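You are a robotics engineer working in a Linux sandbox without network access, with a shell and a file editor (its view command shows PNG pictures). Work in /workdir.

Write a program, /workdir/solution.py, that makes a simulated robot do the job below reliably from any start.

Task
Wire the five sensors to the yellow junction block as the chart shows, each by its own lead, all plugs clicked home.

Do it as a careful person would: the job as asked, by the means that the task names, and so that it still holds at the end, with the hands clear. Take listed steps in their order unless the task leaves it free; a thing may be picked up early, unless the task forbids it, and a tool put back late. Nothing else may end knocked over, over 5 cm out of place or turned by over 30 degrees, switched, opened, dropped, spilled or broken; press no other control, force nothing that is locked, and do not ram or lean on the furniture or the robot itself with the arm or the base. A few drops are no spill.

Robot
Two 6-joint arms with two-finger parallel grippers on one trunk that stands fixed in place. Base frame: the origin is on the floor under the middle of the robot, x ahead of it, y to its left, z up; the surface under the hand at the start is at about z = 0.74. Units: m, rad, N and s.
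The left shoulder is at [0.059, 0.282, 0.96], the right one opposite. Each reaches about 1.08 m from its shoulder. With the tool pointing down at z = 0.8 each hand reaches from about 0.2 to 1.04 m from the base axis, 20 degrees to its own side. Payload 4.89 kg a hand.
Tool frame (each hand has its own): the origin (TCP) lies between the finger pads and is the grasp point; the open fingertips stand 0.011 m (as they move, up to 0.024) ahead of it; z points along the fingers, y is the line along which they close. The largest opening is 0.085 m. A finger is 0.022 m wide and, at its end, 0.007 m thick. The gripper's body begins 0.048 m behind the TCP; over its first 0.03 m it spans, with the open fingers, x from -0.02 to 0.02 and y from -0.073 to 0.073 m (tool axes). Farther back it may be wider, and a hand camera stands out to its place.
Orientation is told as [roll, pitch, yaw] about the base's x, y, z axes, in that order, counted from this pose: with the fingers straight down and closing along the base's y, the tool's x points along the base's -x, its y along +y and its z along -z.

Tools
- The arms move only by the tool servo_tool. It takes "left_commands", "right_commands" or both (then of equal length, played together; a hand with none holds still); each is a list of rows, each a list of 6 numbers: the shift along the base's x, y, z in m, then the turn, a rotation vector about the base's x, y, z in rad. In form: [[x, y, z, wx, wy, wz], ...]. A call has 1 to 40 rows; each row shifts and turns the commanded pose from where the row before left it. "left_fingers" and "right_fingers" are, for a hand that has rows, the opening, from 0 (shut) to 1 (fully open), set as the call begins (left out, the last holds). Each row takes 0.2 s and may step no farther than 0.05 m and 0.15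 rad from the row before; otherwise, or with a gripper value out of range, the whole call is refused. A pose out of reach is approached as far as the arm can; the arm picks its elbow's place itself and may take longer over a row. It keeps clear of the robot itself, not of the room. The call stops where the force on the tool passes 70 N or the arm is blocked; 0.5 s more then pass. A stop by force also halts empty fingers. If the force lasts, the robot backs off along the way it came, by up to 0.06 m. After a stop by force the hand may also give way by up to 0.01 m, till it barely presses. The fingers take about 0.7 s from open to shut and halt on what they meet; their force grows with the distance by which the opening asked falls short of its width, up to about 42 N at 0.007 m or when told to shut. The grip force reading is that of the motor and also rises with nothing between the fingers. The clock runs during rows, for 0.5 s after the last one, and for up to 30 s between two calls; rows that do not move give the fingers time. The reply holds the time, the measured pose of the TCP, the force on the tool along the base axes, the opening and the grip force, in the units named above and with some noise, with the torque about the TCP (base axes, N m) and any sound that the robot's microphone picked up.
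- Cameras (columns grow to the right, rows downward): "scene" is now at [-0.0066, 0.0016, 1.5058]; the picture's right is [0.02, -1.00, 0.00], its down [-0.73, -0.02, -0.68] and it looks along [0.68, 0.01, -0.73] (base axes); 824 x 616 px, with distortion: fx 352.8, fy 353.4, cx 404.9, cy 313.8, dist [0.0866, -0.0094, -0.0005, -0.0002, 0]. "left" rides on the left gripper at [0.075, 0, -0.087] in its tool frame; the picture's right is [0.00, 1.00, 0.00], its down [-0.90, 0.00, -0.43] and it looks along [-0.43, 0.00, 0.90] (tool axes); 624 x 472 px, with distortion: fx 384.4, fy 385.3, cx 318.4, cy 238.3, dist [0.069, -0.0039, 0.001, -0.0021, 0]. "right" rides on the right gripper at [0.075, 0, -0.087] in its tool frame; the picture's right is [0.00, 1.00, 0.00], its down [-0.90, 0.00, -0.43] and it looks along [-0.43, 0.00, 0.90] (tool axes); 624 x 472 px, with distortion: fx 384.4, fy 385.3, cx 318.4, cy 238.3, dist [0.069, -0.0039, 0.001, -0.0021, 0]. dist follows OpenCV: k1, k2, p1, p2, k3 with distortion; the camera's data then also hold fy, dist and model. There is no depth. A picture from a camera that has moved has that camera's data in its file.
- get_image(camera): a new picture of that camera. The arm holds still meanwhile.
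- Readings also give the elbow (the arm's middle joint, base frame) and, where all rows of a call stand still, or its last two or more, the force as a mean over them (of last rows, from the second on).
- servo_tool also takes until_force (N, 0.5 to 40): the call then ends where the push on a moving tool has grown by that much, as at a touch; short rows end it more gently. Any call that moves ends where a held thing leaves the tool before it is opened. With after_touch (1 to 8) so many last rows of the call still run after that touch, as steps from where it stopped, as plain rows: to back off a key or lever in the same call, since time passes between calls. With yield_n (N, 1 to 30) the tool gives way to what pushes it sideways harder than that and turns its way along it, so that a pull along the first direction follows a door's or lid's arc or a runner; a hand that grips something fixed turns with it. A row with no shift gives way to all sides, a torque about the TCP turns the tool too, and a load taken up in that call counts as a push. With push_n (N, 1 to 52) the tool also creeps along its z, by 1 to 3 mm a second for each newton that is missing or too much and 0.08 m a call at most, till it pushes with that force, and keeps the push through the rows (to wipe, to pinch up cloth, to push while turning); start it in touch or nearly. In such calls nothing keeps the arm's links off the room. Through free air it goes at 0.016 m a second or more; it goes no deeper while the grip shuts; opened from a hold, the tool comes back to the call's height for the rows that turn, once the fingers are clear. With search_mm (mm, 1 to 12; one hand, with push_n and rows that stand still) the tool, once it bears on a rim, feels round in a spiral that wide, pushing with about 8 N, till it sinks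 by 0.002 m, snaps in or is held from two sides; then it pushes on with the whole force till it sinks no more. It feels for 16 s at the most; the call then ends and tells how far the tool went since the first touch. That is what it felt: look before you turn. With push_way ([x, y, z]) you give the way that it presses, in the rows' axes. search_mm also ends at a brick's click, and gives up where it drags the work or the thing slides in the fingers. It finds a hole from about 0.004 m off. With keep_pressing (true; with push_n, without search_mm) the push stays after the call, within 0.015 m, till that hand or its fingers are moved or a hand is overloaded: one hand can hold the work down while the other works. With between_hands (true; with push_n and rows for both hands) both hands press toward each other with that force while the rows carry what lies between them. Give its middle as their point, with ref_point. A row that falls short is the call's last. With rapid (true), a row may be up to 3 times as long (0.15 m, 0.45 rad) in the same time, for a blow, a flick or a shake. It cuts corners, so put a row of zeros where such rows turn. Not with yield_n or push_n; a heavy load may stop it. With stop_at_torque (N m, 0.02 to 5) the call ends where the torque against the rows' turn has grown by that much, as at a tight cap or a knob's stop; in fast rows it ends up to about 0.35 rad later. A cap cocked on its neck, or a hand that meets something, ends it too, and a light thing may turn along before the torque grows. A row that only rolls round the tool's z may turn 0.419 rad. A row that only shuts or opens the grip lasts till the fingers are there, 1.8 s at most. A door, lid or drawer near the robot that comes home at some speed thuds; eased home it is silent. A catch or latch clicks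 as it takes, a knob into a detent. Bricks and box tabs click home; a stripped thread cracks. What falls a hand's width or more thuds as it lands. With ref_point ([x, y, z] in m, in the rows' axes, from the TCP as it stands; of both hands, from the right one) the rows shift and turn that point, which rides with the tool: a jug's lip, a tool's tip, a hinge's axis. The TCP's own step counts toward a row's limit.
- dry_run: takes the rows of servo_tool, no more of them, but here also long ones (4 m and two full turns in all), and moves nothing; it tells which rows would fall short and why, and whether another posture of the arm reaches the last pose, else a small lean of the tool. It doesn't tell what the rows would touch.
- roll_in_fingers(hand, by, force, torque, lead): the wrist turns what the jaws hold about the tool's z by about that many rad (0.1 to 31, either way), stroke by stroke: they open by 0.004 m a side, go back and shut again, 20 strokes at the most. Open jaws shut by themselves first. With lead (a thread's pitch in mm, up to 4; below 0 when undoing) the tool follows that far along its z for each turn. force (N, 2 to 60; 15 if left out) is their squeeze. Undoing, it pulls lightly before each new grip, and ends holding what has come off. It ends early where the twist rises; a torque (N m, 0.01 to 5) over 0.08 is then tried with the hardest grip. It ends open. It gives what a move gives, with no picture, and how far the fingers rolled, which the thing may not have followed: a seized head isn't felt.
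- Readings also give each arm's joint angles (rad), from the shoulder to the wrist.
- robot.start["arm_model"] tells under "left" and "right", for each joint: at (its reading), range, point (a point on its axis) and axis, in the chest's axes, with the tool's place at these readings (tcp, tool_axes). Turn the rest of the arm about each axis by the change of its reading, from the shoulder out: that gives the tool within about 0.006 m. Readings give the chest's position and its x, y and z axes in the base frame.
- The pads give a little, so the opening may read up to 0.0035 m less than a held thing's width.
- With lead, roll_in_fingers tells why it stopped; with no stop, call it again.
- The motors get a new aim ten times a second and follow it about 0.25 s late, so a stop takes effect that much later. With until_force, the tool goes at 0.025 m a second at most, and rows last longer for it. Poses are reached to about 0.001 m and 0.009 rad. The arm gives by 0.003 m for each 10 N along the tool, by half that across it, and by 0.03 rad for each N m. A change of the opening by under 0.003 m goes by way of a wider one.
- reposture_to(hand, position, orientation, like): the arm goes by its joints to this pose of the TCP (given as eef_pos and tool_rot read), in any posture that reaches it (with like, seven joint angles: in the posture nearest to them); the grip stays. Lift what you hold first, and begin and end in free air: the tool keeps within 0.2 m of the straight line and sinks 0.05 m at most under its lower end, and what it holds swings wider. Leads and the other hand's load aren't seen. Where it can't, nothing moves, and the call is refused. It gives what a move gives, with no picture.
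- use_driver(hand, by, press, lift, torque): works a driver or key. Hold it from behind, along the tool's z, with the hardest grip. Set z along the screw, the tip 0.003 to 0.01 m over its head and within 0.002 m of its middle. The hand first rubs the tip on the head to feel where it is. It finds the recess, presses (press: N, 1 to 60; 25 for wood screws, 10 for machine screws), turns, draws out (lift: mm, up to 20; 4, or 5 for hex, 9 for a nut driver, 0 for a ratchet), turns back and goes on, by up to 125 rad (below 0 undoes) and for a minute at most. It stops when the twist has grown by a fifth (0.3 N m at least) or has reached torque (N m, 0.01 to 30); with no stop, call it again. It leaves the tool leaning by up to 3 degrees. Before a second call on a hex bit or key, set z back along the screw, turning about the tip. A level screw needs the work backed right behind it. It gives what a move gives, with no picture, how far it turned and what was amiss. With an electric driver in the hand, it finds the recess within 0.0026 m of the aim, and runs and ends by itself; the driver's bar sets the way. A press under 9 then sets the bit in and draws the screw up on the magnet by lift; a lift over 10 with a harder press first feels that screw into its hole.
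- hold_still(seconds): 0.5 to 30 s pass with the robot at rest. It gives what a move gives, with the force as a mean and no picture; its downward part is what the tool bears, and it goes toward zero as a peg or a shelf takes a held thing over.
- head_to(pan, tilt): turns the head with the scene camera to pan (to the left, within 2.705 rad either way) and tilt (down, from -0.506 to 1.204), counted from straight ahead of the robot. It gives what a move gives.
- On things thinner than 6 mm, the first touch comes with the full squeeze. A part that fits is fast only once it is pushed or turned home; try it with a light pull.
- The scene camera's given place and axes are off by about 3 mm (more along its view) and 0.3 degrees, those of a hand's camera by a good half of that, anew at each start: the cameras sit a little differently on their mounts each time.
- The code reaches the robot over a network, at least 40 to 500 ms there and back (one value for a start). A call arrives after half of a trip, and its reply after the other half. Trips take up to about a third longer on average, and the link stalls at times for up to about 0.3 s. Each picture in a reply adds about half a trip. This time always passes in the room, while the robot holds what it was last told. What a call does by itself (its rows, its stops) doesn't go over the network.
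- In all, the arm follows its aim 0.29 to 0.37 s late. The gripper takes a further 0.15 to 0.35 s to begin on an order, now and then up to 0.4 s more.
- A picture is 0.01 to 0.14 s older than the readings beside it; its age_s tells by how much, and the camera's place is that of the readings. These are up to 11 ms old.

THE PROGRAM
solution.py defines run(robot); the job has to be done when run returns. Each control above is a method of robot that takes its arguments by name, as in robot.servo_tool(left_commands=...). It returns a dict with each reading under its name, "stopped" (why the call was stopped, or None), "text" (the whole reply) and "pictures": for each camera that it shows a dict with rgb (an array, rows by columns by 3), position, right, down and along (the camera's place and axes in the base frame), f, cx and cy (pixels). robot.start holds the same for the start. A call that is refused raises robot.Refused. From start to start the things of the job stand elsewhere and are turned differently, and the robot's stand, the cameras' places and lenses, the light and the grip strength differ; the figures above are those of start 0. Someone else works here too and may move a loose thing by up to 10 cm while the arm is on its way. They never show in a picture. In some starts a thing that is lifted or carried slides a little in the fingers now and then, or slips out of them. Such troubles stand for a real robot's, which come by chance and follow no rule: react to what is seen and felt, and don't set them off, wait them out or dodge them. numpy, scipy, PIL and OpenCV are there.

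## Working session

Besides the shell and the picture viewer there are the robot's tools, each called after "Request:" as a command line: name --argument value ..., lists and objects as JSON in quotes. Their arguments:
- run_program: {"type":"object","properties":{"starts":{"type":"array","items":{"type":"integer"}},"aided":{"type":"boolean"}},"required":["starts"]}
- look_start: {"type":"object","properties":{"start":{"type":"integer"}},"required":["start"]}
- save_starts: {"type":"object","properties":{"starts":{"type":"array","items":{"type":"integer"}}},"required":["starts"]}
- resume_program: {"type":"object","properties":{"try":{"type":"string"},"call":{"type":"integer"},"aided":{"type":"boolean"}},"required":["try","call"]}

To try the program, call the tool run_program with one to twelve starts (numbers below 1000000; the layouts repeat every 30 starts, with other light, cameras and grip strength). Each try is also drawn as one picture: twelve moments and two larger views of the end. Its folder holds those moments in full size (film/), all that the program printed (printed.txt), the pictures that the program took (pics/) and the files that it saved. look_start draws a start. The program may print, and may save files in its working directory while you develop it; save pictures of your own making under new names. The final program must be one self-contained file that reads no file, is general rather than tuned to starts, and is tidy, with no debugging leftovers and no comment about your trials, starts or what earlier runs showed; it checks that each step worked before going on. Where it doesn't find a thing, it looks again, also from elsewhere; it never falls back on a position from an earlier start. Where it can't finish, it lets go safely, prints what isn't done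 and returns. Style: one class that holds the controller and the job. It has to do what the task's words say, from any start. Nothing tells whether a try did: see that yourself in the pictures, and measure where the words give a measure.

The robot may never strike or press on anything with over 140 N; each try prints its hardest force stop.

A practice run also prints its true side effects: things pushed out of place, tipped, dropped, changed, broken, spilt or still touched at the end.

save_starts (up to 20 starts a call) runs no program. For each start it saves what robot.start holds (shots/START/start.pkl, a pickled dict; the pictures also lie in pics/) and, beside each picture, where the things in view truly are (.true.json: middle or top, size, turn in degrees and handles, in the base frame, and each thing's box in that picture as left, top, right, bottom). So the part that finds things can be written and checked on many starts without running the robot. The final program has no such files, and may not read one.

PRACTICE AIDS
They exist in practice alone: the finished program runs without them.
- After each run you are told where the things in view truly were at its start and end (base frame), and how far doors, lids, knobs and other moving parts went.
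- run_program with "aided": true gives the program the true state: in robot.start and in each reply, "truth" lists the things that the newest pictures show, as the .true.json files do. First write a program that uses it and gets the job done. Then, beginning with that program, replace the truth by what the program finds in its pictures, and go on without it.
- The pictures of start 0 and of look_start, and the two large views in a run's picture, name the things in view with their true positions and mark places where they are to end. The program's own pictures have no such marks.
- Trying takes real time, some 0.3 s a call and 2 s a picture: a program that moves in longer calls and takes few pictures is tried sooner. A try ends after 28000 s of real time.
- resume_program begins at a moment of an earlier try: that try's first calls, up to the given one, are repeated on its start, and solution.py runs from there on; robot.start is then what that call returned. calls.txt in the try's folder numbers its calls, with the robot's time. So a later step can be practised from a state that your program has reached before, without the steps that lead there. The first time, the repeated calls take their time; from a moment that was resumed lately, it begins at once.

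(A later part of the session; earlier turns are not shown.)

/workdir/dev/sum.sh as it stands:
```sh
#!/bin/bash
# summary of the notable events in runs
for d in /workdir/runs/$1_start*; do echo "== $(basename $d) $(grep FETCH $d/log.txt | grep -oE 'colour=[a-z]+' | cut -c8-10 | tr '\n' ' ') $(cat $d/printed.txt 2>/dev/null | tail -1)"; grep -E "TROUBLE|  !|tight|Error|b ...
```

```bash
cd /workdir; cat src/40_survey.py src/50_find.py src/60_grasp.py
```

```text
    # ---------------------------------------------------------------- the block, the sensors and the chart

    def find_block(self):
        """Find the yellow block roughly, with the head camera."""
        for pan in (None, 0.0, 0.45, -0.45):
            if pan is not None:
                self.reading = self.robot.head_to(pan=pan, tilt=0.83)
            view = self.picture("scene")
            for pixels in blobs(colour_layer(view, "yellow") > 0.5, 150):
                points = at_height(view, pixels, self.table + 0.7 * BLOCK_HEIGHT)
                middle, way = long_axis(points)
                if 0.24 < np.ptp(points @ way) < 0.36 and np.linalg.norm(middle[:2]) < 1.1:
                    self.axes = axes_from(UP, np.cross(way * np.sign(way[1]), UP))
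                    self.centre = np.r_[middle[:2], self.table] + 0.008 * self.axes[:, 0]
                    self.solids = [box(self.local(0.08, 0, 0.03), [0.13, 0.2, 0.04], self.axes)]
                    self.chart = [box(self.local(0.4, 0, 0.13), [0.14, 0.45, 0.14], self.axes)]
                    return
        raise Trouble("the yellow block is not to be seen")

    def measure_sockets(self, views):
        """Fit the two rows of sockets and the seats of both hand cameras to the rings in these views."""
        rows = []
        for guess, reach in ((self.local(0, 0, BLOCK_HEIGHT), 0.05), (self.local(0.15, 0, SENSOR_HEIGHT), 0.08)):
            score, middle, turn = find_row(views, guess, self.axes, reach)
            if score < 0.45:
                raise Trouble("the sockets are not to be seen")
            rows.append(np.r_[middle, turn])
        first = np.r_[rows[0], rows[1], np.zeros(12)]
        spread = np.r_[[1, 1, 0.0002, 1, 1, 1, 1, 1], ([0.0015] * 3 + [0.004] * 3) * 2]

        def unpack(values):
            self.mount = dict(zip(HANDS, values[8:].reshape(2, 6)))
            for view in views:
                self.place_view(view, self.mount[view.camera])
            return np.concatenate([row_of_sockets(row[:3], row[3]) for row in values[:8].reshape(2, 4)])

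        def misfit(values):
            sockets = unpack(values)
            errors = [(project(view, sockets[k]) - pixel) / 0.25 for view, k, pixel in seen]
            return np.r_[np.ravel(errors), (values - first) / spread, (values[6] - values[2] - SENSOR_HEIGHT + BLOCK_HEIGHT) / 0.001]

        values = first
        for reach in (0.006, 0.003):
            seen = [(view, k, ring_pixel(view, socket, reach)) for k, socket in enumerate(unpack(values)) for view in views]
            seen = [sighting for sighting in seen if sighting[2] is not None]
            if len(seen) < 5 * len(views):
                raise Trouble("too few sockets are to be seen")
            values = least_squares(misfit, values, x_scale=1e-3, loss="soft_l1").x
        error = np.median(np.abs(misfit(values)[:2 * len(seen)]))
        log("sockets", values[:8].round(4), (values[8:] * 1000).round(1), len(seen), error)
        if error > 3:
            raise Trouble("the views of the sockets do not agree")
        self.sockets = dict(zip(itertools.product(("port", "sensor"), range(SOCKETS)), unpack(values)))
        self.table = values[2] - BLOCK_HEIGHT
        self.centre, self.axes = np.r_[values[:2], self.table], axes_from(UP, level(values[3]))
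        foot, axes = np.r_[values[4:6], self.table], axes_from(UP, level(values[7]))
        self.solids = [box(self.local(-0.006, 0, BLOCK_HEIGHT / 2), [0.026, 0.147, BLOCK_HEIGHT / 2], self.axes),
                       box(foot + UP * SENSOR_HEIGHT / 2, [0.018, 0.138, SENSOR_HEIGHT / 2], axes),
                       box(foot + axes @ [0.036, 0, 0.015], [0.018, 0.152, 0.015], axes)]


    def label_sheet(self, key):
        """The points of a socket's label: on a sensor's front, or on the block before a port."""
        ahead, left = self.axes[:, 0], self.axes[:, 1]
        if key[0] == "sensor":
            return sheet(self.sockets[key] - 0.0175 * ahead - 0.016 * UP, -UP, -left, 0.009, 0.025, 0.0005)
        return sheet(self.sockets[key] - 0.0235 * ahead, -ahead, -left, 0.009, 0.009, 0.0004)

    def match_chart(self, view, chart, label_views):
        """For each colour on the chart, the sensor and the port whose labels match its row; or None."""
        found = []
        for kind, offset, half in (("sensor", -0.165, 0.06), ("port", 0.139, 0.026)):
            cells = [chart.middle + ((row - 2) * ROW_PITCH - 0.0065) * chart.down + offset * chart.right for row in range(SOCKETS)]
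            cells = [ink_on(view, sheet(cell, chart.down, chart.right, 0.0185, half, 0.0008)) for cell in cells]
            labels = [[ink_on(other, self.label_sheet((kind, k))) for other in label_views] for k in range(SOCKETS)]
            labels = [[label for label in seen if label is not None] for seen in labels]
            if any(cell is None for cell in cells) or not all(labels):
                return None
            cells = [cut_out(cell) for cell in cells]
            if kind == "sensor":
                sizes = [[(width, min(round(width * len(cell) / len(cell.T)), 30)) for width in range(64, 86, 3)] for cell in cells]
            else:
                sizes = [list(itertools.product((14, 17, 20, 23), (27, 30)))] * len(cells)
            scores = [max(([likeness(cell, label, size) for cell, size in zip(cells, sizes)] for label in seen), key=max) for seen in labels]
            order = pairing(np.array(scores).T)
            if order is None:
                return None
            found.append([(kind, k) for k in order])
        return dict(zip(chart.colours, zip(*found)))

    def read_chart(self, label_views):
        """Find the chart, note it as an obstacle, and read which lead joins which sockets."""
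        spot, chart = self.local(0.33, 0, 0.12), None
        for hand, distance, aside in (("left", 0.56, 0), ("right", 0.5, 0), ("left", 0.5, 0.2), ("right", 0.5, -0.2),
                                      ("left", 0.44, 0), ("right", 0.6, 0)):
            target = spot + (aside * self.axes[:, 1] if chart is None else 0)
            view = self.look_at(target, distance, hand, along=unit(self.axes[:, 0] - 0.75 * UP), downward=0, raised=0.05)
            seen = chart_pose(view)
            if seen is None:
                continue
            chart = seen
            spot = chart.middle - 0.024 * chart.right
            back = np.cross(UP, chart.right)
            self.chart = [box(spot - 0.033 * chart.down, [0.005, 0.215, 0.155], axes_from(-chart.down, back)),
                          box(np.r_[spot[:2], self.table + 0.05] + 0.07 * back, [0.06, 0.21, 0.06], axes_from(UP, back))]
            wiring = self.match_chart(view, chart, label_views)
            if wiring:
                return wiring
        raise Trouble("the chart cannot be read")

    def survey(self):
        """Measure the sockets from several sides with both hands, then read the chart."""
        for hand in HANDS:
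            self.park(hand)
        self.find_block()
        views, middle = [], self.local(0.062, 0, 0.04)
        for extra in (0.0, 0.04):
            for hand, side in zip(HANDS, (1, -1)):
                views.append(self.look_at(middle, 0.28 + extra, hand, along=0.7 * self.axes[:, 0] - UP, downward=0, raised=0.06))
                views += [self.look_at(middle, 0.27 + extra, hand, downward=side * toward, raised=0.0) for toward in (1.57, -1.4)]
            try:
                self.measure_sockets(views)
                return self.read_chart(views)
            except Trouble as trouble:
                reason = trouble
        raise reason

    # ---------------------------------------------------------------- finding a lead on the table

    def on_open_table(self, points, eye):
        """Which points are on the table, and neither in nor behind the block, the sensors or the chart."""
        ahead, left, _ = np.moveaxis((points - self.centre) @ self.axes, -1, 0)
        free = (ahead > TABLE_FRONT) & (ahead < 0.55) & (np.abs(left) < TABLE_SIDE)
        toward = unit(eye - points)
        for solid, along in itertools.product(self.solids + self.chart[:1], (0, 0.015, 0.03, 0.05, 0.075)):
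            free &= distance_to_box(points + along * toward, solid) > 0.002
        return free

    def plugs_in(self, view, colour, near, reach, doubt):
        near = np.r_[near[:2], self.table + PLUG_RADIUS]
        plugs = lying_plugs(view, colour, near, reach, lambda points: self.on_open_table(points, view.place))
        return [plug for plug in plugs if plug.doubt < doubt and -1.5 < plug.swell < 13 * doubt]

    def cable_in(self, view, colour):
        points = lead_points(view, colour, self.table + CABLE_RADIUS)
        return points[self.on_open_table(points, view.place)]

    def look_over(self, spot, distance):
        """Look down on a part of the table, with the fingers toward the block."""
        downward = -np.sign(dot(spot - self.centre, self.axes[:, 1])) * np.pi / 2
        return self.look_at(np.r_[spot[:2], self.table], distance, downward=downward, raised=0.2)

    def plans_in(self, view, spot, ranks):
        """The ways to get at the leads that a view shows; a lead takes the rank of any that it crosses."""
        cables, plans = {colour: self.cable_in(view, colour) for colour in LEADS}, []
        for colour in ranks:
            plugs = self.plugs_in(view, colour, spot, 0.26, doubt=0.16)[:2]
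            others = np.concatenate([points for other, points in cables.items() if other != colour])
            rank = min(ranks[other] for other in ranks if other == colour or crossing(cables[colour], cables[other]))
            free = lies_free(view, plugs)
            options = self.grasp_plans(plugs, others) + self.laying_plans(colour, plugs, cables[colour], others)
            for plan in options:
                plan.rank = rank - min(ranks.values())
                plan.cost += 3.5 * plan.rank + 5 * (not free)
            plans += options
            log("  seen", colour, len(plugs), free, len(cables[colour]), min([p.cost for p in options] + [99]), rank)
        return plans

    def fetch_lead(self, ranks):
        """Look over the table, spot by spot, and lift a lead of low rank by a plug; or lay it out so that this can be done."""
        plans = []
        for count, spot in enumerate(self.spots):
            try:
                plans += self.plans_in(self.look_over(self.local(*spot[:2]), spot[2]), self.local(*spot[:2]), ranks)
            except Trouble:
                continue
            best = min(plans, key=lambda plan: plan.cost, default=None)
            if best and (count or not best.rank):
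                if count == 1:
                    self.spots[:2] = self.spots[1::-1]
                log("FETCH", best)
                return best.act(best)
        raise Trouble("no loose lead is to be seen within reach")

    # ---------------------------------------------------------------- picking a plug up

    def grasp_pose(self, plug, slant):
        """The tool pose that has the pads on both sides of a lying plug's body, their corners just over the table."""
        depth = PLUG_RADIUS - 0.0012
        touching = -depth / np.tan(slant), min(depth * np.tan(slant), (0.022 - depth * np.cos(slant)) / np.sin(slant))
        axes = axes_from(np.cos(slant) * plug.way - np.sin(slant) * UP, plug.way + UP)
        corner = plug.seam - (0.0115 + np.mean(touching)) * plug.way - depth * UP
        return corner - axes @ PAD_CORNER, axes

    @staticmethod
    def finger_room(middle, way, others, opening=PLUG_OPENING):
        """How far the nearest of some points is from where the fingers go down."""
        footprint = box(middle, [0.014, opening / 2 + 0.006, 0.05], axes_from(UP, way))
        return distance_to_box(np.reshape(others, (-1, 3)), footprint).min(initial=0.02)

    def grasp_plans(self, plugs, others):
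        """The ways to grip one of a lead's plugs, each with its cost."""
        plans = []
        for plug, opening in itertools.product(plugs, (PLUG_OPENING, 0.022)):
            middle = middle_of(plug) - 0.003 * plug.way
            twin = [twin.seam + along * twin.way for twin in plugs if twin is not plug for along in np.linspace(BODY_END, SHOULDER, 5)]
            if self.finger_room(middle, plug.way, twin, opening) < PLUG_RADIUS - 0.001:
                continue
            cost = 100 * (PLUG_OPENING - opening) + 6 * plug.doubt + 150 * max(0.004 - self.finger_room(middle, plug.way, others, opening), 0)
            cost += 4 * sum(np.linalg.norm(plug.seam - miss) < 0.015 for miss in self.misses)
            for hand, slant in itertools.product(HANDS, np.radians([30, 35, 42, 50, 60, 72, 85])):
                place, axes = self.grasp_pose(plug, slant)
                places = np.array([place, place - 0.06 * axes[:, 2], place + 0.08 * UP])
                reach, gap = self.room(hand, places, np.array([axes] * 3), opening, beside=self.parking_pose(other_hand(hand)))
                if reach.min() > 0.006 and gap.min() > 0.001:
                    awkward = 2 * abs(slant - 0.62) + 120 * max(0.008 - gap.min(), 0) + 20 * max(0.04 - reach.min(), 0)
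                    awkward += 0.5 * abs(self.posture(hand, place, axes).angles[2]) + 3 * abs(place[1] - self.arms[hand].base[1])
                    plans.append(Record(act=self.pick, cost=cost + awkward, plug=plug, hand=hand, slant=slant, opening=opening))
        return plans

    def laying_plans(self, colour, plugs, cable, others):
        """The ways to pinch a lead's cable near one end and lay it out on the open table, each with its cost."""
        plans = []
        for point in cable[::max(len(cable) // 40, 1)] if plugs or len(cable) > 150 else []:
            piece = cable[np.linalg.norm(cable - point, axis=1) < 0.02]
            if len(piece) < 30:
                continue
            middle, way = long_axis(piece)
            if np.ptp(piece @ way) < 0.034 or np.ptp(piece @ np.cross(UP, way)) > 0.01:
                continue
            hand = HANDS[int(dot(middle - self.centre, self.axes[:, 1]) < 0)]
            axes = axes_from(-UP, way * np.sign(dot(way, self.arms[hand].base - middle)))
            place = np.r_[middle[:2], self.table + PAD_CORNER[2]]
            reach, gap = self.room(hand, np.array([place, place + 0.06 * UP]), np.array([axes] * 2), PLUG_OPENING, beside=self.parking_pose(other_hand(hand)))
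            if reach.min() < 0.01 or gap.min() < 0.005:
                continue
            cost = 7 + 150 * max(0.006 - self.finger_room(middle, way, others), 0)
            cost += 20 * min([abs(np.linalg.norm(plug.seam - middle) - 0.09) for plug in plugs] + [0.15])
            cost += 2 * sum(np.linalg.norm(middle - miss) < 0.04 for miss in self.misses)
            plans.append(Record(act=self.lay_out, cost=cost, colour=colour, hand=hand, place=place, axes=axes, others=others))
        return plans

    def lay_out(self, plan):
        """Pinch a cable, lift it till its long end hangs, and lay it down in a line that leads away from the block."""
        hand, side = plan.hand, side_of(plan.hand)
        spots = [self.local(ahead, side * left) for ahead in (-0.02, -0.07, 0.03, 0.08) for left in (0.28, 0.34)]
        spot = max(spots, key=lambda spot: np.linalg.norm(plan.others - spot, axis=1).min(initial=0.05))
        self.misses.append(plan.place - PAD_CORNER[2] * UP)
        self.make_way_for(hand)
        self.opening[hand] = PLUG_OPENING
        self.travel(hand, plan.place + 0.05 * UP, plan.axes)
        self.follow(hand, [(plan.place + 0.006 * UP, plan.axes)], step=0.012, rest=1)
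        self.shift(hand, -0.009 * UP, step=0.001, until_force=3)
        self.shift(hand, 0.0012 * UP)
        self.set_fingers(hand, 0.0, rows=6)
        pinched = 0.0005 < self.reading[hand + "_width"] < 0.007
        log("  pinch", self.reading[hand + "_width"], self.pose(hand)[0] - plan.place, spot - self.centre)
        self.shift(hand, 0.04 * UP, step=0.01)
        if pinched:
            self.travel(hand, spot + 0.35 * UP, HAND_DOWN, step=0.012, rest=8)
            course = [spot + side * left * self.axes[:, 1] + high * UP for left, high in ((0.02, 0.3), (0.16, 0.16), (0.22, 0.05))]
            self.follow(hand, [(point, HAND_DOWN) for point in course], step=0.012)
        self.set_fingers(hand, 0.05)
        self.shift(hand, 0.08 * UP, step=0.015)
        if not pinched:
            raise Trouble(f"the {plan.colour} cable was not pinched")

    def settle(self, hand, place, axes, tolerance=0.0004):
        """Correct the aim till the tool is measured at a pose."""
        for _ in range(3):
            now, now_axes = self.pose(hand)
            shift, turn = place - now, turn_between(now_axes, axes)
            if np.linalg.norm(shift) < tolerance and np.linalg.norm(turn) < 0.006:
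                return
            if np.linalg.norm(shift) > 0.015 or np.linalg.norm(turn) > 0.1:
                raise Trouble(f"the {hand} hand does not get to its pose")
            self.send({hand: [np.r_[shift, turn], np.zeros(6)]})

    def pick(self, plan):
        """Look at a lying plug again from close by, grip it and lift it."""
        hand, near = plan.hand, plan.plug
        self.misses.append(near.seam)
        self.make_way_for(hand)
        place, axes = self.grasp_pose(near, plan.slant)
        self.opening[hand] = plan.opening + 0.012
        self.travel(hand, place - 0.06 * axes[:, 2], axes, rest=2)
        view = self.picture(hand)
        seen = [plug for plug in self.plugs_in(view, near.colour, near.seam, 0.06, doubt=0.3)
                if np.linalg.norm(middle_of(plug) - middle_of(near)) < 0.022 and dot(plug.way, near.way) > 0.75]
        if not seen:
            raise Trouble(f"the {near.colour} plug is not where it was")
        note_lying(self, [view], near, seen[0])
        place, axes = self.grasp_pose(seen[0], plan.slant)
        self.opening[hand] = plan.opening
        above = place - 0.008 * axes[:, 2] + 0.004 * UP
        self.follow(hand, [(above, axes)], step=0.012, rest=2)
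        self.settle(hand, above, axes, 0.0008)
        self.shift(hand, place - above, step=0.003, until_force=6, rest=1)
        log("  down", (self.pose(hand)[0] - place).round(4), self.force(hand), bool(self.reading["stopped"]))
        sound = np.linalg.norm(self.pose(hand)[0] - place) < 0.005
        self.grip(hand, seen[0], sound)
        self.shift(hand, 0.08 * UP, step=0.015)
        self.check_grips()
        self.misses.pop()

    def grip(self, hand, plug, sound=True):
        """Shut the fingers on a plug, and note how it sits in them and whether that will do for plugging in."""
        self.set_fingers(hand, 0.0, rows=6)
        place, axes = self.pose(hand)
        self.held[hand] = Record(colour=plug.colour, seam=(plug.seam - place) @ axes * [1, 0, 1],
                                 way=unit(plug.way @ axes * [1, 0, 1]), sound=sound, failures=0)
        log("  grip", hand, self.reading[hand + "_width"], self.reading[hand + "_finger_force"], self.held[hand])
        if not self.holding(hand):
            self.let_go(hand)
            raise Trouble(f"the {plug.colour} plug was not gripped well")
        note_held(self, hand, self.picture(hand), "grip")

    def holding(self, hand):
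        return 0.0125 < self.reading[hand + "_width"] < 0.0168

    def check_grips(self):
        for hand in self.held:
            if not self.holding(hand):
                raise Trouble(f"the {self.held[hand].colour} plug has slipped out of the {hand} hand")

    def let_go(self, hand):
        del self.held[hand]
        self.set_fingers(hand, PLUG_OPENING, rows=4)
        self.draw_clear(hand)

    def beyond_cables(self, points):
        """Which points are farther off than the cable of any connected lead reaches."""
        beyond = np.ones(len(points), bool)
        for colour in LEADS:
            ends = [self.sockets[key] + (SHOULDER - SLEEVE_END) * UP for key in self.plugged if self.plugged[key] == colour]
            if len(ends) == 2:
                beyond &= sum(np.linalg.norm(points - end, axis=1) for end in ends) > CABLE_LENGTH + 0.04
        return beyond

    def draw_off(self, hand, way, least):
        """Move a hand one way till it is beyond all cables; tell whether it got there without a tug."""
        (place, axes), steps = self.aim[hand], np.arange(0, 0.36, 0.01)
        places = place + steps[:, None] * way
        reach, gap = self.room(hand, places, np.array([axes] * len(places)))
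        far = (steps >= least) & self.beyond_cables(places + axes @ PAD_CORNER) & self.beyond_cables(places + axes @ CAMERA_PLACE)
        last = np.r_[far[:-1] | (reach[1:] < min(reach[0], 0.005)) | (gap[1:] < min(gap[0], 0.005) - 0.008), True].argmax()
        done = self.follow(hand, [(places[last], axes)], step=0.015, until_force=4)
        log("  back", None if done else "tug", np.linalg.norm(self.aim[hand][0] - place), far[last], self.force(hand), self.reading[hand + "_wrist_torque"])
        return done

    def draw_clear(self, hand):
        """Draw an empty hand back along its fingers. If a cable tugs at it, turn it so that the cable can slide off:
        level, with the camera hanging down, or upright, with the fingers hanging down."""
        way, start = unit(0.1 * UP - self.aim[hand][1][:, 2]), self.aim[hand][0]
        if self.draw_off(hand, way, 0.12):
            return
        for slant, pivot in ((1.45, CAMERA_PLACE), (0.2, PAD_CORNER)) * 2:
            self.shift(hand, -way * np.clip(dot(self.aim[hand][0] - start, way), 0, 0.03), step=0.015)
            place, axes = self.aim[hand]
            upright = axes_from(-UP, np.cross(axes[:, 1], -UP))
            turns = np.linspace(1, 0, 8)[:, None] * turn_between(axes, upright @ Rotation.from_rotvec([0, -slant, 0]).as_matrix())
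            turned = Rotation.from_rotvec(turns).as_matrix() @ axes
            places = place + axes @ pivot - turned @ pivot
            reach, gap = self.room(hand, places, turned)
            first = np.r_[(reach[:-1] > 0.01) & (gap[:-1] > 0.005), True].argmax()
            self.follow(hand, list(zip(places[first:], turned[first:]))[::-1], until_force=4)
            way, start = UP, self.aim[hand][0]
            if self.draw_off(hand, way, 0.04):
                return
```

```bash
cd /workdir; cat src/65_hang.py src/70_insert.py src/80_job.py
```

```text
    # ---------------------------------------------------------------- carrying a lead, and passing it between the hands

    def leaning(self, hand, seam, spread):
        """The bearing of a hand at a plug that leans this far outward from the way to its shoulder."""
        return bearing(self.arms[hand].base - seam) % (2 * np.pi) - side_of(hand) * spread

    @staticmethod
    def holding_pose(grip, seam, toward, way=-UP):
        """The tool pose that has a gripped plug's seam at a point and its tip down, the hand leaning toward a bearing."""
        axes = axes_from(way, level(toward)) @ axes_from(grip.way, -UP).T
        return seam - axes @ grip.seam, axes

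    def stance(self, hand):
        """Where a hand aims to have its plug's seam, and the bearing toward which it leans."""
        place, axes = self.aim[hand]
        return place + axes @ self.held[hand].seam, bearing(-axes[:, 2]) % (2 * np.pi)

    def carry(self, goals, step=0.02, rest=0):
        """Take the plug of one hand, or those of both together, upright to new stances."""
        starts = {hand: self.stance(hand) for hand in goals}
        count = 1 + int(max(max(np.linalg.norm(goals[hand][0] - seam) / step, abs(goals[hand][1] - toward) / 0.1)
                            for hand, (seam, toward) in starts.items()))
        shares, moves, poses = np.arange(count + 1) / count, {}, {}
        for hand, (seam, toward) in starts.items():
            poses[hand] = self.holding_pose(self.held[hand], seam + shares[:, None] * (goals[hand][0] - seam), toward + shares * (goals[hand][1] - toward))
            line = list(zip(*poses[hand]))
            if np.linalg.norm(turn_between(self.aim[hand][1], line[0][1])) > 0.03:
                self.follow(hand, line[:1])
            line[0] = self.aim[hand]
            moves[hand] = [np.r_[b[0] - a[0], turn_between(a[1], b[1])] for a, b in zip(line, line[1:])] + [np.zeros(6)] * rest
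        for hand in goals:
            reach, gap = self.room(hand, *poses[hand], beside=poses.get(other_hand(hand)))
            if reach.min() < 0.005 or gap[1:-1].min(initial=1) < 0.003:
                log("   tight", hand, reach.min(), gap.min(), reach.argmin(), gap.argmin(), count)
        finished = self.send(moves)
        self.check_grips()
        if not finished:
            raise Trouble(f"a hand was stopped: {self.reading['stopped']}")

    def bring_abreast(self, middle=None):
        """Bring the two held plugs side by side, well above the table: where they are, or over a point."""
        if middle is None:
            middle = (self.stance("left")[0] + self.stance("right")[0]) / 2
        seams = {hand: np.r_[middle[:2], self.table + 0.26] + 0.09 * side_of(hand) * self.axes[:, 1] for hand in HANDS}
        self.carry({hand: (seam, self.leaning(hand, seam, 0.5)) for hand, seam in seams.items()})

    def watching_poses(self, seam, toward):
        """The poses from which a hand measures a hanging plug."""
        return [self.holding_pose(USUAL_GRIP, seam + 0.09 * level(toward + turn) + 0.12 * UP, toward + turn) for turn in (0.45, -0.45, 0.0)]

    def meeting(self, keeper):
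        """Stances over the open table for a hand that lets a lead hang, and for the other hand at the lead's lower plug."""
        taker, sides = other_hand(keeper), np.arange(0.12, 0.45, 0.04)
        ahead, left, high, own, theirs = grid(np.arange(-0.08, 0.13, 0.04), np.r_[sides, -sides], (0.11, 0.15), *[np.arange(-0.3, 1.3, 0.3)] * 2)
        low = self.centre + np.c_[ahead, left, high] @ self.axes.T
        stances = {keeper: (low + HANG * UP + 0.02 * level(self.leaning(keeper, low, own)), self.leaning(keeper, low, own)),
                   taker: (low, self.leaning(taker, low, theirs))}
        above = self.holding_pose(self.held[keeper], *stances[keeper])
        below = self.watching_poses(*stances[taker]) + [self.holding_pose(grip, *stances[taker]) for grip in (USUAL_GRIP, self.held.get(taker, GRIPS[-1]))]
        reach = np.min([self.posture(keeper, *above).reach] + [self.posture(taker, *pose).reach for pose in below], 0)
        cost = 3 * np.linalg.norm((low - self.aim[keeper][0])[:, :2], axis=1) + 0.5 * np.abs(theirs - 0.5) + 3 * high
        cost += 0.7 * np.abs(own - (0.5, 1.2, -0.3)[self.setbacks % 3])
        cost += 10 * np.maximum(0.24 - np.abs(left), 0) + 8 * np.maximum(-ahead, 0) + 30 * np.maximum(0.06 - reach, 0) + 100 * (reach < 0.015)
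        for place, axes in below[:3]:
            sight = low - place - axes @ CAMERA_PLACE
            backdrop = low - sight * ((high - 0.03) / sight[:, 2])[:, None]
            gaps = np.min([distance_to_box(backdrop, solid) for solid in self.solids + self.chart], 0)
            cost += (15 if self.held[keeper].colour == "black" else 3) * np.maximum(0.09 - gaps, 0)
        best = np.argsort(cost)[:400]
        above, below = tuple(part[best] for part in above), [tuple(part[best] for part in pose) for pose in below]
        gap = np.min([self.room(taker, *pose, opening=0.06, beside=above)[1] for pose in below], 0)
        cost = cost[best] + 40 * np.maximum(0.05 - gap, 0)
        log("  meeting", [a[best[cost.argmin()]].round(3) for a in (ahead, left, high, own, theirs, reach)], gap[cost.argmin()], cost.min())
        return {hand: tuple(part[best[cost.argmin()]] for part in stance) for hand, stance in stances.items()}

    def let_hang(self, keeper):
        """Lift a lead by one plug till the other hangs free; give the stance for the hand that is to take it."""
        self.make_way_for(keeper)
        stances, grip = self.meeting(keeper), self.held[keeper]
        (top, toward), here = stances[keeper], self.stance(keeper)[0]
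        for share in (0.0, 0.3, 0.6, 1.0):
            pose = self.holding_pose(grip, np.r_[(here + share * (top - here))[:2], max(here[2], self.table + 0.27)], toward)
            if self.posture(keeper, *pose).reach > 0.03:
                break
        self.travel(keeper, *pose, step=0.015, rest=0)
        self.check_grips()
        self.carry({keeper: (top + 0.6 * (self.stance(keeper)[0] - top) * [1, 1, 0] - 0.06 * UP, toward)}, step=0.012)
        self.carry({keeper: (top, toward)}, step=0.008)
        return stances[other_hand(keeper)]

    def watch_hanging(self, hand, seam, toward):
        """Measure the plug that hangs near a point from three sides, over and over till it has stopped swinging."""
        colour = self.held[other_hand(hand)].colour
        self.cables = [box(seam + 0.14 * UP, [0.025, 0.025, 0.17])]
        self.opening[hand] = 0.06
        views = []
        for pose in self.watching_poses(seam, toward) * 3:
            self.travel(hand, *pose, rest=6 if views else 30)
            self.check_grips()
            views = views[-2:] + [self.picture(hand)]
            plug = hanging_plug(views, colour, seam) if len(views) == 3 else None
            note_hanging(self, views, seam, plug)
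            if plug and plug.doubt < (0.12 if colour == "black" else 0.08):
                return plug
        raise Trouble(f"the hanging {colour} plug is not seen clearly")

    def take_hanging(self, hand, seam, toward):
        """Grip the plug that hangs near a point, from a side where the hand is clear of its cable, and set it upright."""
        plug = self.watch_hanging(hand, seam, toward)
        self.cables = [box(plug.seam + (SLEEVE_END - 0.006) * plug.way + 0.15 * UP, [0.003, 0.003, 0.15])]
        self.opening[hand] = 0.042
        bearings, choices = toward + np.arange(-1.6, 1.61, 0.1), []
        for rank, grip in enumerate(GRIPS):
            places, axes = self.holding_pose(grip, plug.seam, bearings, plug.way)
            away = axes_from(axes[..., 1], level(bearings) + 0.5 * UP)[..., 0]
            reach, gap = np.min([self.room(hand, places + back * away, axes) for back in (0, 0.03, 0.06, 0.09)], 0)
            reach = np.minimum(reach, self.posture(hand, *self.holding_pose(grip, plug.seam, bearings)).reach)
            cost = 0.6 * rank + 0.5 * np.abs(bearings - toward) + 300 * np.maximum(0.007 - gap, 0) + 60 * np.maximum(0.03 - reach, 0)
            choices += [(cost[k], bearings[k], places[k], axes[k], away[k]) for k in np.flatnonzero((reach > 0.005) & (gap > 0))]
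        if not choices:
            raise Trouble(f"the hanging {plug.colour} plug is out of reach")
        _, chosen, place, axes, away = min(choices, key=lambda choice: choice[0])
        log("  take", chosen - toward, *self.room(hand, place, axes), _, np.degrees(np.arccos(dot(axes[:, 2], plug.way))))
        self.travel(hand, place + 0.09 * away, axes, rest=0)
        self.cables = []
        self.follow(hand, [(place, axes)], step=0.01, rest=2)
        self.settle(hand, place, axes, 0.0008)
        self.check_grips()
        self.grip(hand, plug)
        self.follow(hand, [self.holding_pose(self.held[hand], plug.seam + 0.03 * UP, chosen)], step=0.01)

    def give_up(self, giver):
        """With both plugs held, let one hang from the other and open the fingers round it."""
        keeper = other_hand(giver)
        self.bring_abreast()
        stances = self.meeting(keeper)
        low, toward = stances[giver]
        self.bring_abreast(low)
        self.carry({keeper: stances[keeper], giver: (low + 0.012 * UP, toward)})
        del self.held[giver]
        self.set_fingers(giver, FULL_OPENING)
        self.shift(giver, 0.1 * level(toward), step=0.015)
        return stances[giver]

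    # ---------------------------------------------------------------- plugging in

    def leaning_at(self, hand, grip, key):
        """The best bearing for a hand with this grip at a socket, or None if it has no room there.

        It leans outward at a sensor and forward at a port, which keeps its camera out of the cables.
        """
        spread = np.radians(np.arange(-75, 113, 7.5))
        toward, beside = self.leaning(hand, self.sockets[key], spread), self.parking_pose(other_hand(hand))
        reach, gap = self.room(hand, *self.holding_pose(grip, self.sockets[key] + SHOULDER * UP, toward), PLUG_OPENING, key, beside)
        reach = np.minimum(reach, self.posture(hand, *self.holding_pose(grip, self.sockets[key] + 0.15 * UP, toward)).reach)
        wanted = bearing(-self.axes[:, 0]) - side_of(hand) * (1.5 if key[0] == "sensor" else 0.6)
        cost = np.abs(wrapped(toward - wanted)) + 60 * np.maximum(0.014 - gap, 0) + 20 * np.maximum(0.03 - reach, 0)
        cost[(reach < 0.008) | (gap < 0.002)] = np.inf
        log("  leaning", hand, key, np.degrees(wrapped(toward - wanted)[cost.argmin()]).round(), gap[cost.argmin()], reach[cost.argmin()])
        return toward[cost.argmin()] if np.isfinite(cost.min()) else None

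    def depth_in(self, hand, key):
        """How deep the tip of a hand's plug is under a socket's face."""
        place, axes = self.pose(hand)
        return self.sockets[key][2] - (place + axes @ self.held[hand].seam)[2] + TIP

    def unload(self, hand):
        """Give way till the tool bears hardly any force."""
        for _ in range(3):
            force = self.force(hand)
            if np.linalg.norm(force) < 2:
                return
            self.send({hand: [np.r_[np.clip(0.00022 * force, -0.006, 0.006), 0, 0, 0], np.zeros(6)]})

    def sweep(self, hand, key):
        """Feel for a socket's face beside the hole, and stroke outward with the plug's tip to push cables off it."""
        failures, over = self.held[hand].failures, self.aim[hand]
        turn = bearing(self.axes[:, 0]) + 2.1 * failures
        self.shift(hand, 0.01 * level(turn) - 0.009 * UP, step=0.004, until_force=4)
        self.shift(hand, -0.012 * UP, step=0.001, until_force=3)
        depth = self.depth_in(hand, key)
        log("  face", depth)
        if abs(depth - 0.001) < 0.0035:
            middle = np.r_[over[0][:2], self.pose(hand)[0][2] + 0.0015]
            self.shift(hand, 0.0015 * UP)
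            for way in level(turn + np.pi * np.array([3, 2, 4, 1, 5, 0]) / 3):
                places = middle + np.arange(0.015, min(0.03 + 0.012 * failures, 0.07), 0.003)[:, None] * way
                reach, gap = self.room(hand, places, np.array([over[1]] * len(places)))
                last = np.r_[(reach[1:] < 0.005) | (gap[1:] < 0.002), True].argmax()
                done = self.follow(hand, [(middle, over[1]), (places[last], over[1])], until_force=6)
                log("   stroke", np.linalg.norm(places[last] - middle), done)
                self.follow(hand, [(middle, over[1])], step=0.012)
        else:
            self.shift(hand, 0.012 * UP, step=0.004)
            self.follow(hand, [over], step=0.004)

    def push_home(self, hand, key):
        """Push a plug that touches its socket in, feeling round for the hole if need be; tell whether it clicked."""
        grip = self.held[hand]
        if self.depth_in(hand, key) > 0.003:
            self.shift(hand, -0.022 * UP, step=0.001, until_force=22)
        if not self.heard("snap") and self.depth_in(hand, key) < 0.006:
            tip = self.aim[hand][1] @ (grip.seam + TIP * grip.way)
            self.send({hand: [np.zeros(6)] * 5}, push_n=25, search_mm=7, push_way=[0, 0, -1], ref_point=tip.tolist())
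            log("  searched", self.heard("snap"), self.depth_in(hand, key), self.force(hand))
            if not self.heard("snap") and np.linalg.norm((self.stance(hand)[0] - self.sockets[key])[:2]) < 0.01:
                self.unload(hand)
                self.shift(hand, -0.012 * UP, step=0.001, until_force=22)
        return self.heard("snap")

    def plug_in(self, hand, key, toward):
        """Push a hand's plug into a socket till it clicks, try it with a light pull, and let go."""
        grip, over = self.held[hand], self.sockets[key] + (TIP + 0.016) * UP
        self.carry({hand: (over, toward)}, step=0.012, rest=2)
        self.settle(hand, *self.holding_pose(grip, over, toward))
        note_held(self, hand, self.picture(hand), "over")
        if grip.failures:
            self.sweep(hand, key)
            note_held(self, hand, self.picture(hand), "swept")
        if self.depth_in(hand, key) < -0.008:
            self.shift(hand, -0.012 * UP, step=0.004, until_force=6)
        self.shift(hand, -0.015 * UP, step=0.001, until_force=6)
        log("  touch", round(self.depth_in(hand, key), 4), self.force(hand))
        self.check_grips()
        clicked = self.heard("snap") or self.push_home(hand, key)
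        log("  push", clicked, round(self.depth_in(hand, key), 4), self.force(hand), (self.stance(hand)[0] - self.sockets[key])[:2].round(4))
        self.unload(hand)
        if not clicked or self.shift(hand, 0.008 * UP, step=0.001, until_force=4) or self.heard("pop"):
            grip.failures += 1
            grip.sound = grip.failures < 5
            self.shift(hand, 0.03 * UP, step=0.003)
            raise Trouble(f"the {grip.colour} plug did not click home")
        self.unload(hand)
        self.plugged[key] = grip.colour
        self.let_go(hand)

    def unplug(self, hand, key):
        """Grip a plug that stands in a socket, and pull it out."""
        toward = self.leaning_at(hand, USUAL_GRIP, key)
        if toward is None:
            raise Trouble(f"the {hand} hand has no room at a {key[0]}")
        plug = Record(colour=self.plugged[key], seam=self.sockets[key] + (SHOULDER + self.proud.pop(key, 0)) * UP, way=-UP)
        place, axes = self.holding_pose(USUAL_GRIP, plug.seam, toward)
        if other_hand(hand) in self.held:
            self.carry({other_hand(hand): self.waiting_stance(other_hand(hand), key, toward)})
        else:
            self.make_way_for(hand)
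        self.opening[hand] = PLUG_OPENING
        self.travel(hand, place - 0.12 * axes[:, 2], axes)
        self.follow(hand, [(place, axes)], step=0.006, rest=2, until_force=10)
        self.settle(hand, place, axes, 0.0008)
        self.grip(hand, plug)
        self.shift(hand, 0.03 * UP, step=0.002, until_force=25)
        if self.depth_in(hand, key) > 0 or not self.holding(hand):
            self.unload(hand)
            self.let_go(hand)
            raise Trouble(f"the {plug.colour} plug does not come out")
        del self.plugged[key]
        self.carry({hand: (plug.seam + 0.1 * UP, toward)})

    # ---------------------------------------------------------------- the job

    def waiting_stance(self, hand, key, toward):
        """Where a hand holds its plug while the other hand, leaning toward a bearing, works at a socket."""
        aside = np.clip(side_of(hand) * wrapped(bearing(-self.axes[:, 0]) - toward) + 1.9, 0.45, 1.3)
        seam = np.r_[self.sockets[key][:2], self.table + 0.21] + 0.22 * level(bearing(-self.axes[:, 0]) - side_of(hand) * aside)
        return seam, self.leaning(hand, seam, 0.7)

    def outer_hand(self, key, partner):
        """The hand on a socket's side of its row; for the middle one, that on the side with fewer cables."""
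        taken = sum(k - SOCKETS // 2 for kind, k in self.plugged if kind == key[0])
        return HANDS[4 * (key[1] - SOCKETS // 2) - 0.5 * (partner[1] - SOCKETS // 2) - taken > 0]

    def connect_first(self, sensor, port):
        """With both plugs of a lead held, plug the one for the sensor in; a bad grip is first made anew."""
        hand = self.outer_hand(sensor, port)
        other = other_hand(hand)
        bearings = {hand: self.leaning_at(hand, self.held[hand], sensor), other: self.leaning_at(other, self.held[other], port)}
        for giver, toward in bearings.items():
            if not self.held[giver].sound or toward is None:
                return self.take_hanging(giver, *self.give_up(giver))
        if np.linalg.norm(self.stance(hand)[0] - self.sockets[sensor]) > 0.1:
            self.bring_abreast()
            self.carry({hand: (self.sockets[sensor] + 0.16 * UP, bearings[hand]), other: self.waiting_stance(other, sensor, bearings[hand])}, step=0.025)
        self.plug_in(hand, sensor, bearings[hand])

    def connect_second(self, hand, key, tied):
        """Plug the held plug of a lead in, whose other plug stands in a socket."""
        toward = self.leaning_at(hand, self.held[hand], key)
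        if toward is None or not self.held[hand].sound:
            return self.unplug(other_hand(hand), tied)
        self.make_way_for(hand)
        if not self.held[hand].failures:
            seam = self.sockets[tied] + 0.25 * unit((self.sockets[key] - self.sockets[tied]) * [1, 1, 0]) + 0.21 * UP
            self.carry({hand: (seam, toward)})
            self.carry({hand: (self.sockets[key] + 0.17 * UP, toward)})
        self.plug_in(hand, key, toward)

    def inspect(self):
        """Look at all plugs that should be home."""
        self.cables = [box(self.local(0.07, 0, 0.095), [0.12, 0.16, 0.095], self.axes)]
        views = []
        for hand, aside in (("left", -0.8), ("left", -0.2), ("right", 0.7)):
            along = level(bearing(self.axes[:, 0]) + aside)
            views.append(self.look_at(self.local(0.055, 0, 0.06), 0.32, hand, along=1.3 * along - UP, downward=bearing(-along), within=0.4))
        self.cables = []
        note_seats(self, views)

    def next_step(self, wiring):
        """Do what comes next, going by what the hands hold and what is plugged in."""
        begun = [grip.colour for grip in self.held.values()]
        begun += [colour for colour, keys in wiring.items() if sum(key in self.plugged for key in keys) == 1]
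        if not begun:
            return self.fetch_lead({colour: abs(sensor[1] - SOCKETS // 2) for colour, (sensor, _) in wiring.items() if sensor not in self.plugged})
        free, tied = sorted(wiring[begun[0]], key=lambda key: key in self.plugged)
        log("STEP", begun[0], list(self.held), tied in self.plugged)
        if len(self.held) == 2:
            self.connect_first(*wiring[begun[0]])
        elif not self.held:
            hand = HANDS[int(self.sockets[tied][1] < 0)]
            self.unplug(hand, tied)
        elif tied in self.plugged:
            self.connect_second(next(iter(self.held)), free, tied)
            if not self.held:
                self.inspect()
        else:
            keeper = next(iter(self.held))
            self.take_hanging(other_hand(keeper), *self.let_hang(keeper))

    def recover(self):
        """After a step that failed: note what has slipped out, and draw empty hands back."""
        self.cables = []
        for hand in HANDS:
            if hand in self.held and not self.holding(hand):
                del self.held[hand]
            if hand not in self.held and self.aim[hand][0][2] < self.table + 0.3:
                self.opening[hand] = max(self.opening[hand], PLUG_OPENING)
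                self.draw_clear(hand)

    def do_job(self):
        wiring = self.survey()
        self.spots = [(0.03, 0.31, 0.52), (0.03, -0.31, 0.52)]
        self.spots += [(ahead, side * left, 0.42) for ahead, left in ((-0.05, 0.1), (0.18, 0.36), (-0.05, 0.42), (0.05, 0.58)) for side in (1, -1)]
        failures = 0
        while failures < 24 and self.setbacks < 8 and len(self.plugged) < 2 * len(wiring):
            try:
                self.next_step(wiring)
                self.setbacks = 0
            except Trouble as trouble:
                log("TROUBLE", trouble)
                failures += 1
                self.setbacks += 1
                self.recover()
        if not self.held:
            for hand in HANDS:
                self.park(hand)


def run(robot):
    Wiring(robot).do_job()
```

```bash
cd /workdir; cat dev/hooks.py; bash dev/sum.sh 028
```

```text
# ---- dev hooks
import pickle, traceback, time as _time
np.set_printoptions(suppress=True, linewidth=250, precision=4)
_W = [None]; _T = [None]; _calls = [0]; _held = []
def log(*a):
    t = _W[0].reading.get("time", 0) if _W[0] else 0
    with open("log.txt", "a") as f: print("%6.1f c%d" % (t, _calls[0]), *[_short(x) for x in a], file=f)
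def _short(x):
    if isinstance(x, Record): return "{" + " ".join(k + "=" + str(_short(v)) for k, v in vars(x).items() if k not in ("view", "act", "axes", "others")) + "}"
    if isinstance(x, (float, np.floating)): return round(float(x), 4)
    if isinstance(x, list): return [_short(y) for y in x]
    return x
def _truth(w, colour):
    T = _T[0] or []
    if isinstance(T, dict): T = T.get("things", [])
    return [t for t in T if t["name"] == colour + " plug"]
def note_held(w, hand, view, tag):
    h = w.held[hand]
    _held.append(dict(view=_slim(view), held=Record(**vars(h)), hand=hand, tag=tag, pose=w.pose(hand), truth=_truth(w, h.colour), call=_calls[0], width=w.reading[hand + "_width"]))
    pickle.dump(_held, open("held.pkl", "wb"))
    P, R = w.pose(hand); c = P + R @ (h.seam - 0.006 * h.way)
    for t in sorted(_truth(w, h.colour), key=lambda t: np.linalg.norm(t["centre"] - c))[:1]:
        log("  held", tag, ((t["centre"] - c) @ R * 1000).round(1), "tilt", np.degrees(np.arccos(abs((R @ h.way)[2]))).round(1), t["tilt"], "width", w.reading[hand + "_width"])
_hang = []
def note_hanging(w, views, seam, plug):
    if len(views) < 3: return
    colour = next(iter(w.held.values())).colour
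    T = sorted(_truth(w, colour), key=lambda t: np.linalg.norm(t["centre"] - seam))[:1]
    _hang.append(dict(views=[_slim(v) for v in views], seam=seam, plug=plug, truth=T, colour=colour))
    pickle.dump(_hang, open("hang.pkl", "wb"))
    if plug and T:
        log("  hang off", ((plug.seam - seam) * 1000).round(0), "err", ((plug.seam - 0.006 * plug.way - T[0]["centre"]) * 1000).round(1), "tilt", np.degrees(np.arccos(abs(plug.way[2]))).round(1), T[0]["tilt"], "doubt", plug.doubt)
    else: log("  hang", plug, seam, [(t["centre"], t["tilt"]) for t in T])
class _Counted:
    def __init__(s, r): s._r = r; s.start = r.start; s.Refused = r.Refused
    def __getattr__(s, n):
        f = getattr(s._r, n)
        def g(**k):
            _calls[0] += 1
            r = f(**k)
            if "truth" in r: _T[0] = r["truth"]
            extra = [l for l in r.get("text", "").splitlines() if l.startswith("heard") or "short by" in l]
            if (r.get("stopped") and "until_force" not in k and "push_n" not in k) or [e for e in extra if e != "heard: snap"]: log("   !", (r.get("stopped") or "")[:90], extra)
            return r
        return g
_snaps = {}
_next = Wiring.next_step
def _next_step(w, wiring):
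    _snaps[_calls[0]] = pickle.dumps({k: x for k, x in vars(w).items() if k not in ("robot", "reading", "survey")})
    pickle.dump((wiring, _snaps), open("snaps.pkl", "wb"))
    return _next(w, wiring)
Wiring.next_step = _next_step
RESUME = None
def run(robot):
    if RESUME:
        w = Wiring.__new__(Wiring); w.robot = _Counted(robot); w.reading = robot.start; _W[0] = w
        wiring, snaps = pickle.load(open("/workdir/runs/%s/snaps.pkl" % RESUME[0], "rb"))
        vars(w).update(pickle.loads(snaps[RESUME[1]])); w.survey = lambda: wiring; _calls[0] = RESUME[1]
        w.reading = robot.hold_still(seconds=0.5); _calls[0] += 1
    else:
        w = Wiring(_Counted(robot)); _W[0] = w
    try:
        w.do_job()
    except Exception:
        log(traceback.format_exc()); print(traceback.format_exc()[-300:])
    pickle.dump({k: x for k, x in vars(w).items() if k not in ("robot", "reading", "survey")}, open("state.pkl", "wb"))
    print("plugged", len(w.plugged), "t", w.reading.get("time"))
def _slim(view):
    v = Record(**{k: x for k, x in vars(view).items() if k not in ("image", "layers")}); v.clear = v.clear.astype(bool); return v
_lying = []
def note_lying(w, views, near, plug):
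    T = sorted(_truth(w, near.colour), key=lambda t: np.linalg.norm(t["centre"] - near.seam))[:1]
    near = Record(**{k: x for k, x in vars(near).items() if k != "view"})
    _lying.append(dict(views=[_slim(v) for v in views], near=near, plug=plug, truth=T, table=w.table))
    pickle.dump(_lying, open("lying.pkl", "wb"))
    if plug and T:
        log("  fit", plug.colour, "err", ((plug.seam - 0.006 * plug.way - T[0]["centre"]) * 1000).round(1), "tilt", np.degrees(np.arccos(abs(plug.way[2]))).round(1), T[0]["tilt"], "doubt", plug.doubt)
    else: log("  fit", plug)
_seats = []
def note_seats(w, views):
    T = [t for t in (_T[0] or []) if t["name"].endswith("plug")]
    _seats.append(dict(views=[_slim(v) for v in views], plugged=dict(w.plugged), sockets=w.sockets, truth=T, call=_calls[0]))
    pickle.dump(_seats, open("seats.pkl", "wb"))
== 028_start13 red gre blu ora bla  plugged 10 t 1074.6
 931.1 c333 push False 0.0079 [-8.1 0.5 22.5] [-0.0013 0.0003]
 938.0 c337 TROUBLE the black plug did not click home
 994.3 c366 back tug 0.0724 True [-0.6 -1.6 -0.7] [-0.05, 0.07, -0.04]
== 028_start15 gre bla red red red red blu ora  plugged 10 t 1051.5
 452.1 c173 TROUBLE the red plug was not gripped well
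 474.1 c184 TROUBLE the red cable was not pinched
== 028_start17 gre red blu ora bla bla  plugged 10 t 1218.4
 190.4 c67 ! stopped in row 3 (right hand): the held thing left the tool; the commanded pose is now the ['heard: thud']
 191.6 c67 TROUBLE the green plug has slipped out of the right hand
 659.5 c238 push False 0.0082 [-4.9 0. 21.3] [-0.0012 -0.0002]
 666.1 c242 TROUBLE the blue plug did not click home
== 028_start18 bla red gre gre ora blu  plugged 10 t 1141.2
 718.0 c265 ! stopped in row 10 (left hand): the held thing left the tool; the commanded pose is now the []
 720.6 c265 TROUBLE the orange plug has slipped out of the left hand
 821.8 c301 push False 0.0007 [-0.2 -1.1 1.2] [-0.0009 0.0064]
 824.7 c302 TROUBLE the orange plug did not click home
== 028_start21 red gre blu ora bla  plugged 10 t 1158.3
 584.9 c193 push False 0.0018 [-1. 0.8 2.7] [ 0.0069 -0.0042]
 590.9 c196 TROUBLE the blue plug did not click home
 615.9 c209 push False 0.0091 [ 0.3 -1.3 1.7] [0.0003 0.0001]
 623.4 c213 TROUBLE the blue plug did not click home
== 028_start23 gre bla red ora blu  plugged 10 t 1261.5
 766.7 c262 push False 0.0092 [0.8 2.3 1.4] [0.0004 0.0007]
 771.3 c264 TROUBLE the orange plug did not click home
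 820.8 c287 push False 0.0094 [ 1. 1.4 -0.2] [0.0007 0.0013]
 823.8 c288 TROUBLE the orange plug did not click home
1023.6 c357 ! ['right hand out of reach, approached as far as the arm can: row 1 (row 1: joint 4 at its end (1 is at the shoulder)
1024.9 c357 TROUBLE no clear way for the right hand
1024.9 c358 ! ['right hand out of reach, approached as far as the arm can: row 1 (row 1: joint 4 at its end (1 is at the shoulder)
1164.6 c404 push False 0.0068 [-1.4 0.7 4.7] [-0.0003 -0.0011]
1172.1 c408 TROUBLE the blue plug did not click home
== 028_start24 gre red ora blu bla  plugged 10 t 1348.5
 702.5 c261 push False 0.0125 [-0.6 -0.5 3. ] [ 0.0002 -0.0012]
 708.8 c265 TROUBLE the blue plug did not click home
 748.8 c282 push False 0.0128 [-5.6 -0.8 19.1] [-0.0006 -0.0013]
 755.1 c286 TROUBLE the blue plug did not click home
 816.2 c313 push False 0.0151 [-6.1 -4. 19. ] [-0.0006 0.0001]
 822.6 c317 TROUBLE the blue plug did not click home
 870.0 c341 push False 0.0166 [-5.3 -2. 20. ] [ 0.0001 -0.0006]
 876.3 c345 TROUBLE the blue plug did not click home
 899.0 c358 push False 0.0156 [-2.3 -0.3 5.6] [ 0.0005 -0.0001]
 905.3 c362 TROUBLE the blue plug did not click home
 988.0 c393 push False 0.0089 [-3.9 -2.8 20.5] [-0.0013 -0. ]
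 994.4 c397 TROUBLE the blue plug did not click home
== 028_start25 bla red gre ora blu  plugged 10 t 1517.1
 966.0 c354 push False 0.0046 [-2.2 0. 19.4] [-0.0033 0.0029]
 972.6 c358 TROUBLE the blue plug did not click home
1011.0 c379 push False 0.0069 [0.4 0.2 1.1] [ 0.0003 -0.0003]
1013.8 c380 TROUBLE the blue plug did not click home
1049.6 c395 push False 0.0152 [-5.5 -0.8 19.9] [-0.0005 -0.0027]
1056.2 c399 TROUBLE the blue plug did not click home
1079.5 c412 push False 0.0094 [-0.9 -0.5 2.3] [ 0.0001 -0.0005]
1083.6 c414 TROUBLE the blue plug did not click home
1106.7 c427 push False 0.0113 [-1.2 -1. 1.5] [ 0.0005 -0.0028]
1112.0 c430 TROUBLE the blue plug did not click home
1143.2 c441 TROUBLE the hanging blue plug is out of reach
1182.7 c453 TROUBLE the hanging blue plug is out of reach
== 028_start27 bla red gre blu ora  plugged 10 t 1162.2
 847.7 c311 TROUBLE the orange plug has slipped out of the right hand
 910.6 c335 TROUBLE the hanging orange plug is not seen clearly
 973.8 c359 TROUBLE the hanging orange plug is not seen clearly
== 028_start28 bla red gre ora blu  plugged 10 t 975.8
== 028_start29 red bla gre blu ora  plugged 10 t 937.8
== 028_start45 gre bla red red blu  plugged 6 t 2021.1
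 555.4 c192 ! stopped in row 10 (right hand): the held thing left the tool; the commanded pose is now th []
 558.1 c192 TROUBLE the red plug has slipped out of the right hand
 855.0 c295 push False 0.0063 [-3.3 -1.5 20.5] [0.0001 0.0001]
 862.0 c299 TROUBLE the blue plug did not click home
 886.4 c312 push False 0.0078 [0. 0. 2.4] [ 0.0004 -0.0018]
 892.0 c315 TROUBLE the blue plug did not click home
 939.6 c338 push False 0.0102 [-1.3 -1.6 1.8] [ 0.0006 -0.0036]
 945.2 c341 TROUBLE the blue plug did not click home
 970.0 c354 push False 0.0098 [ 0. -0.1 2.3] [ 0.0007 -0.0007]
 974.3 c356 TROUBLE the blue plug did not click home
 998.8 c369 push False 0.0117 [-0.4 -0.4 2.3] [ 0.0015 -0.0021]
1003.1 c371 TROUBLE the blue plug did not click home
```

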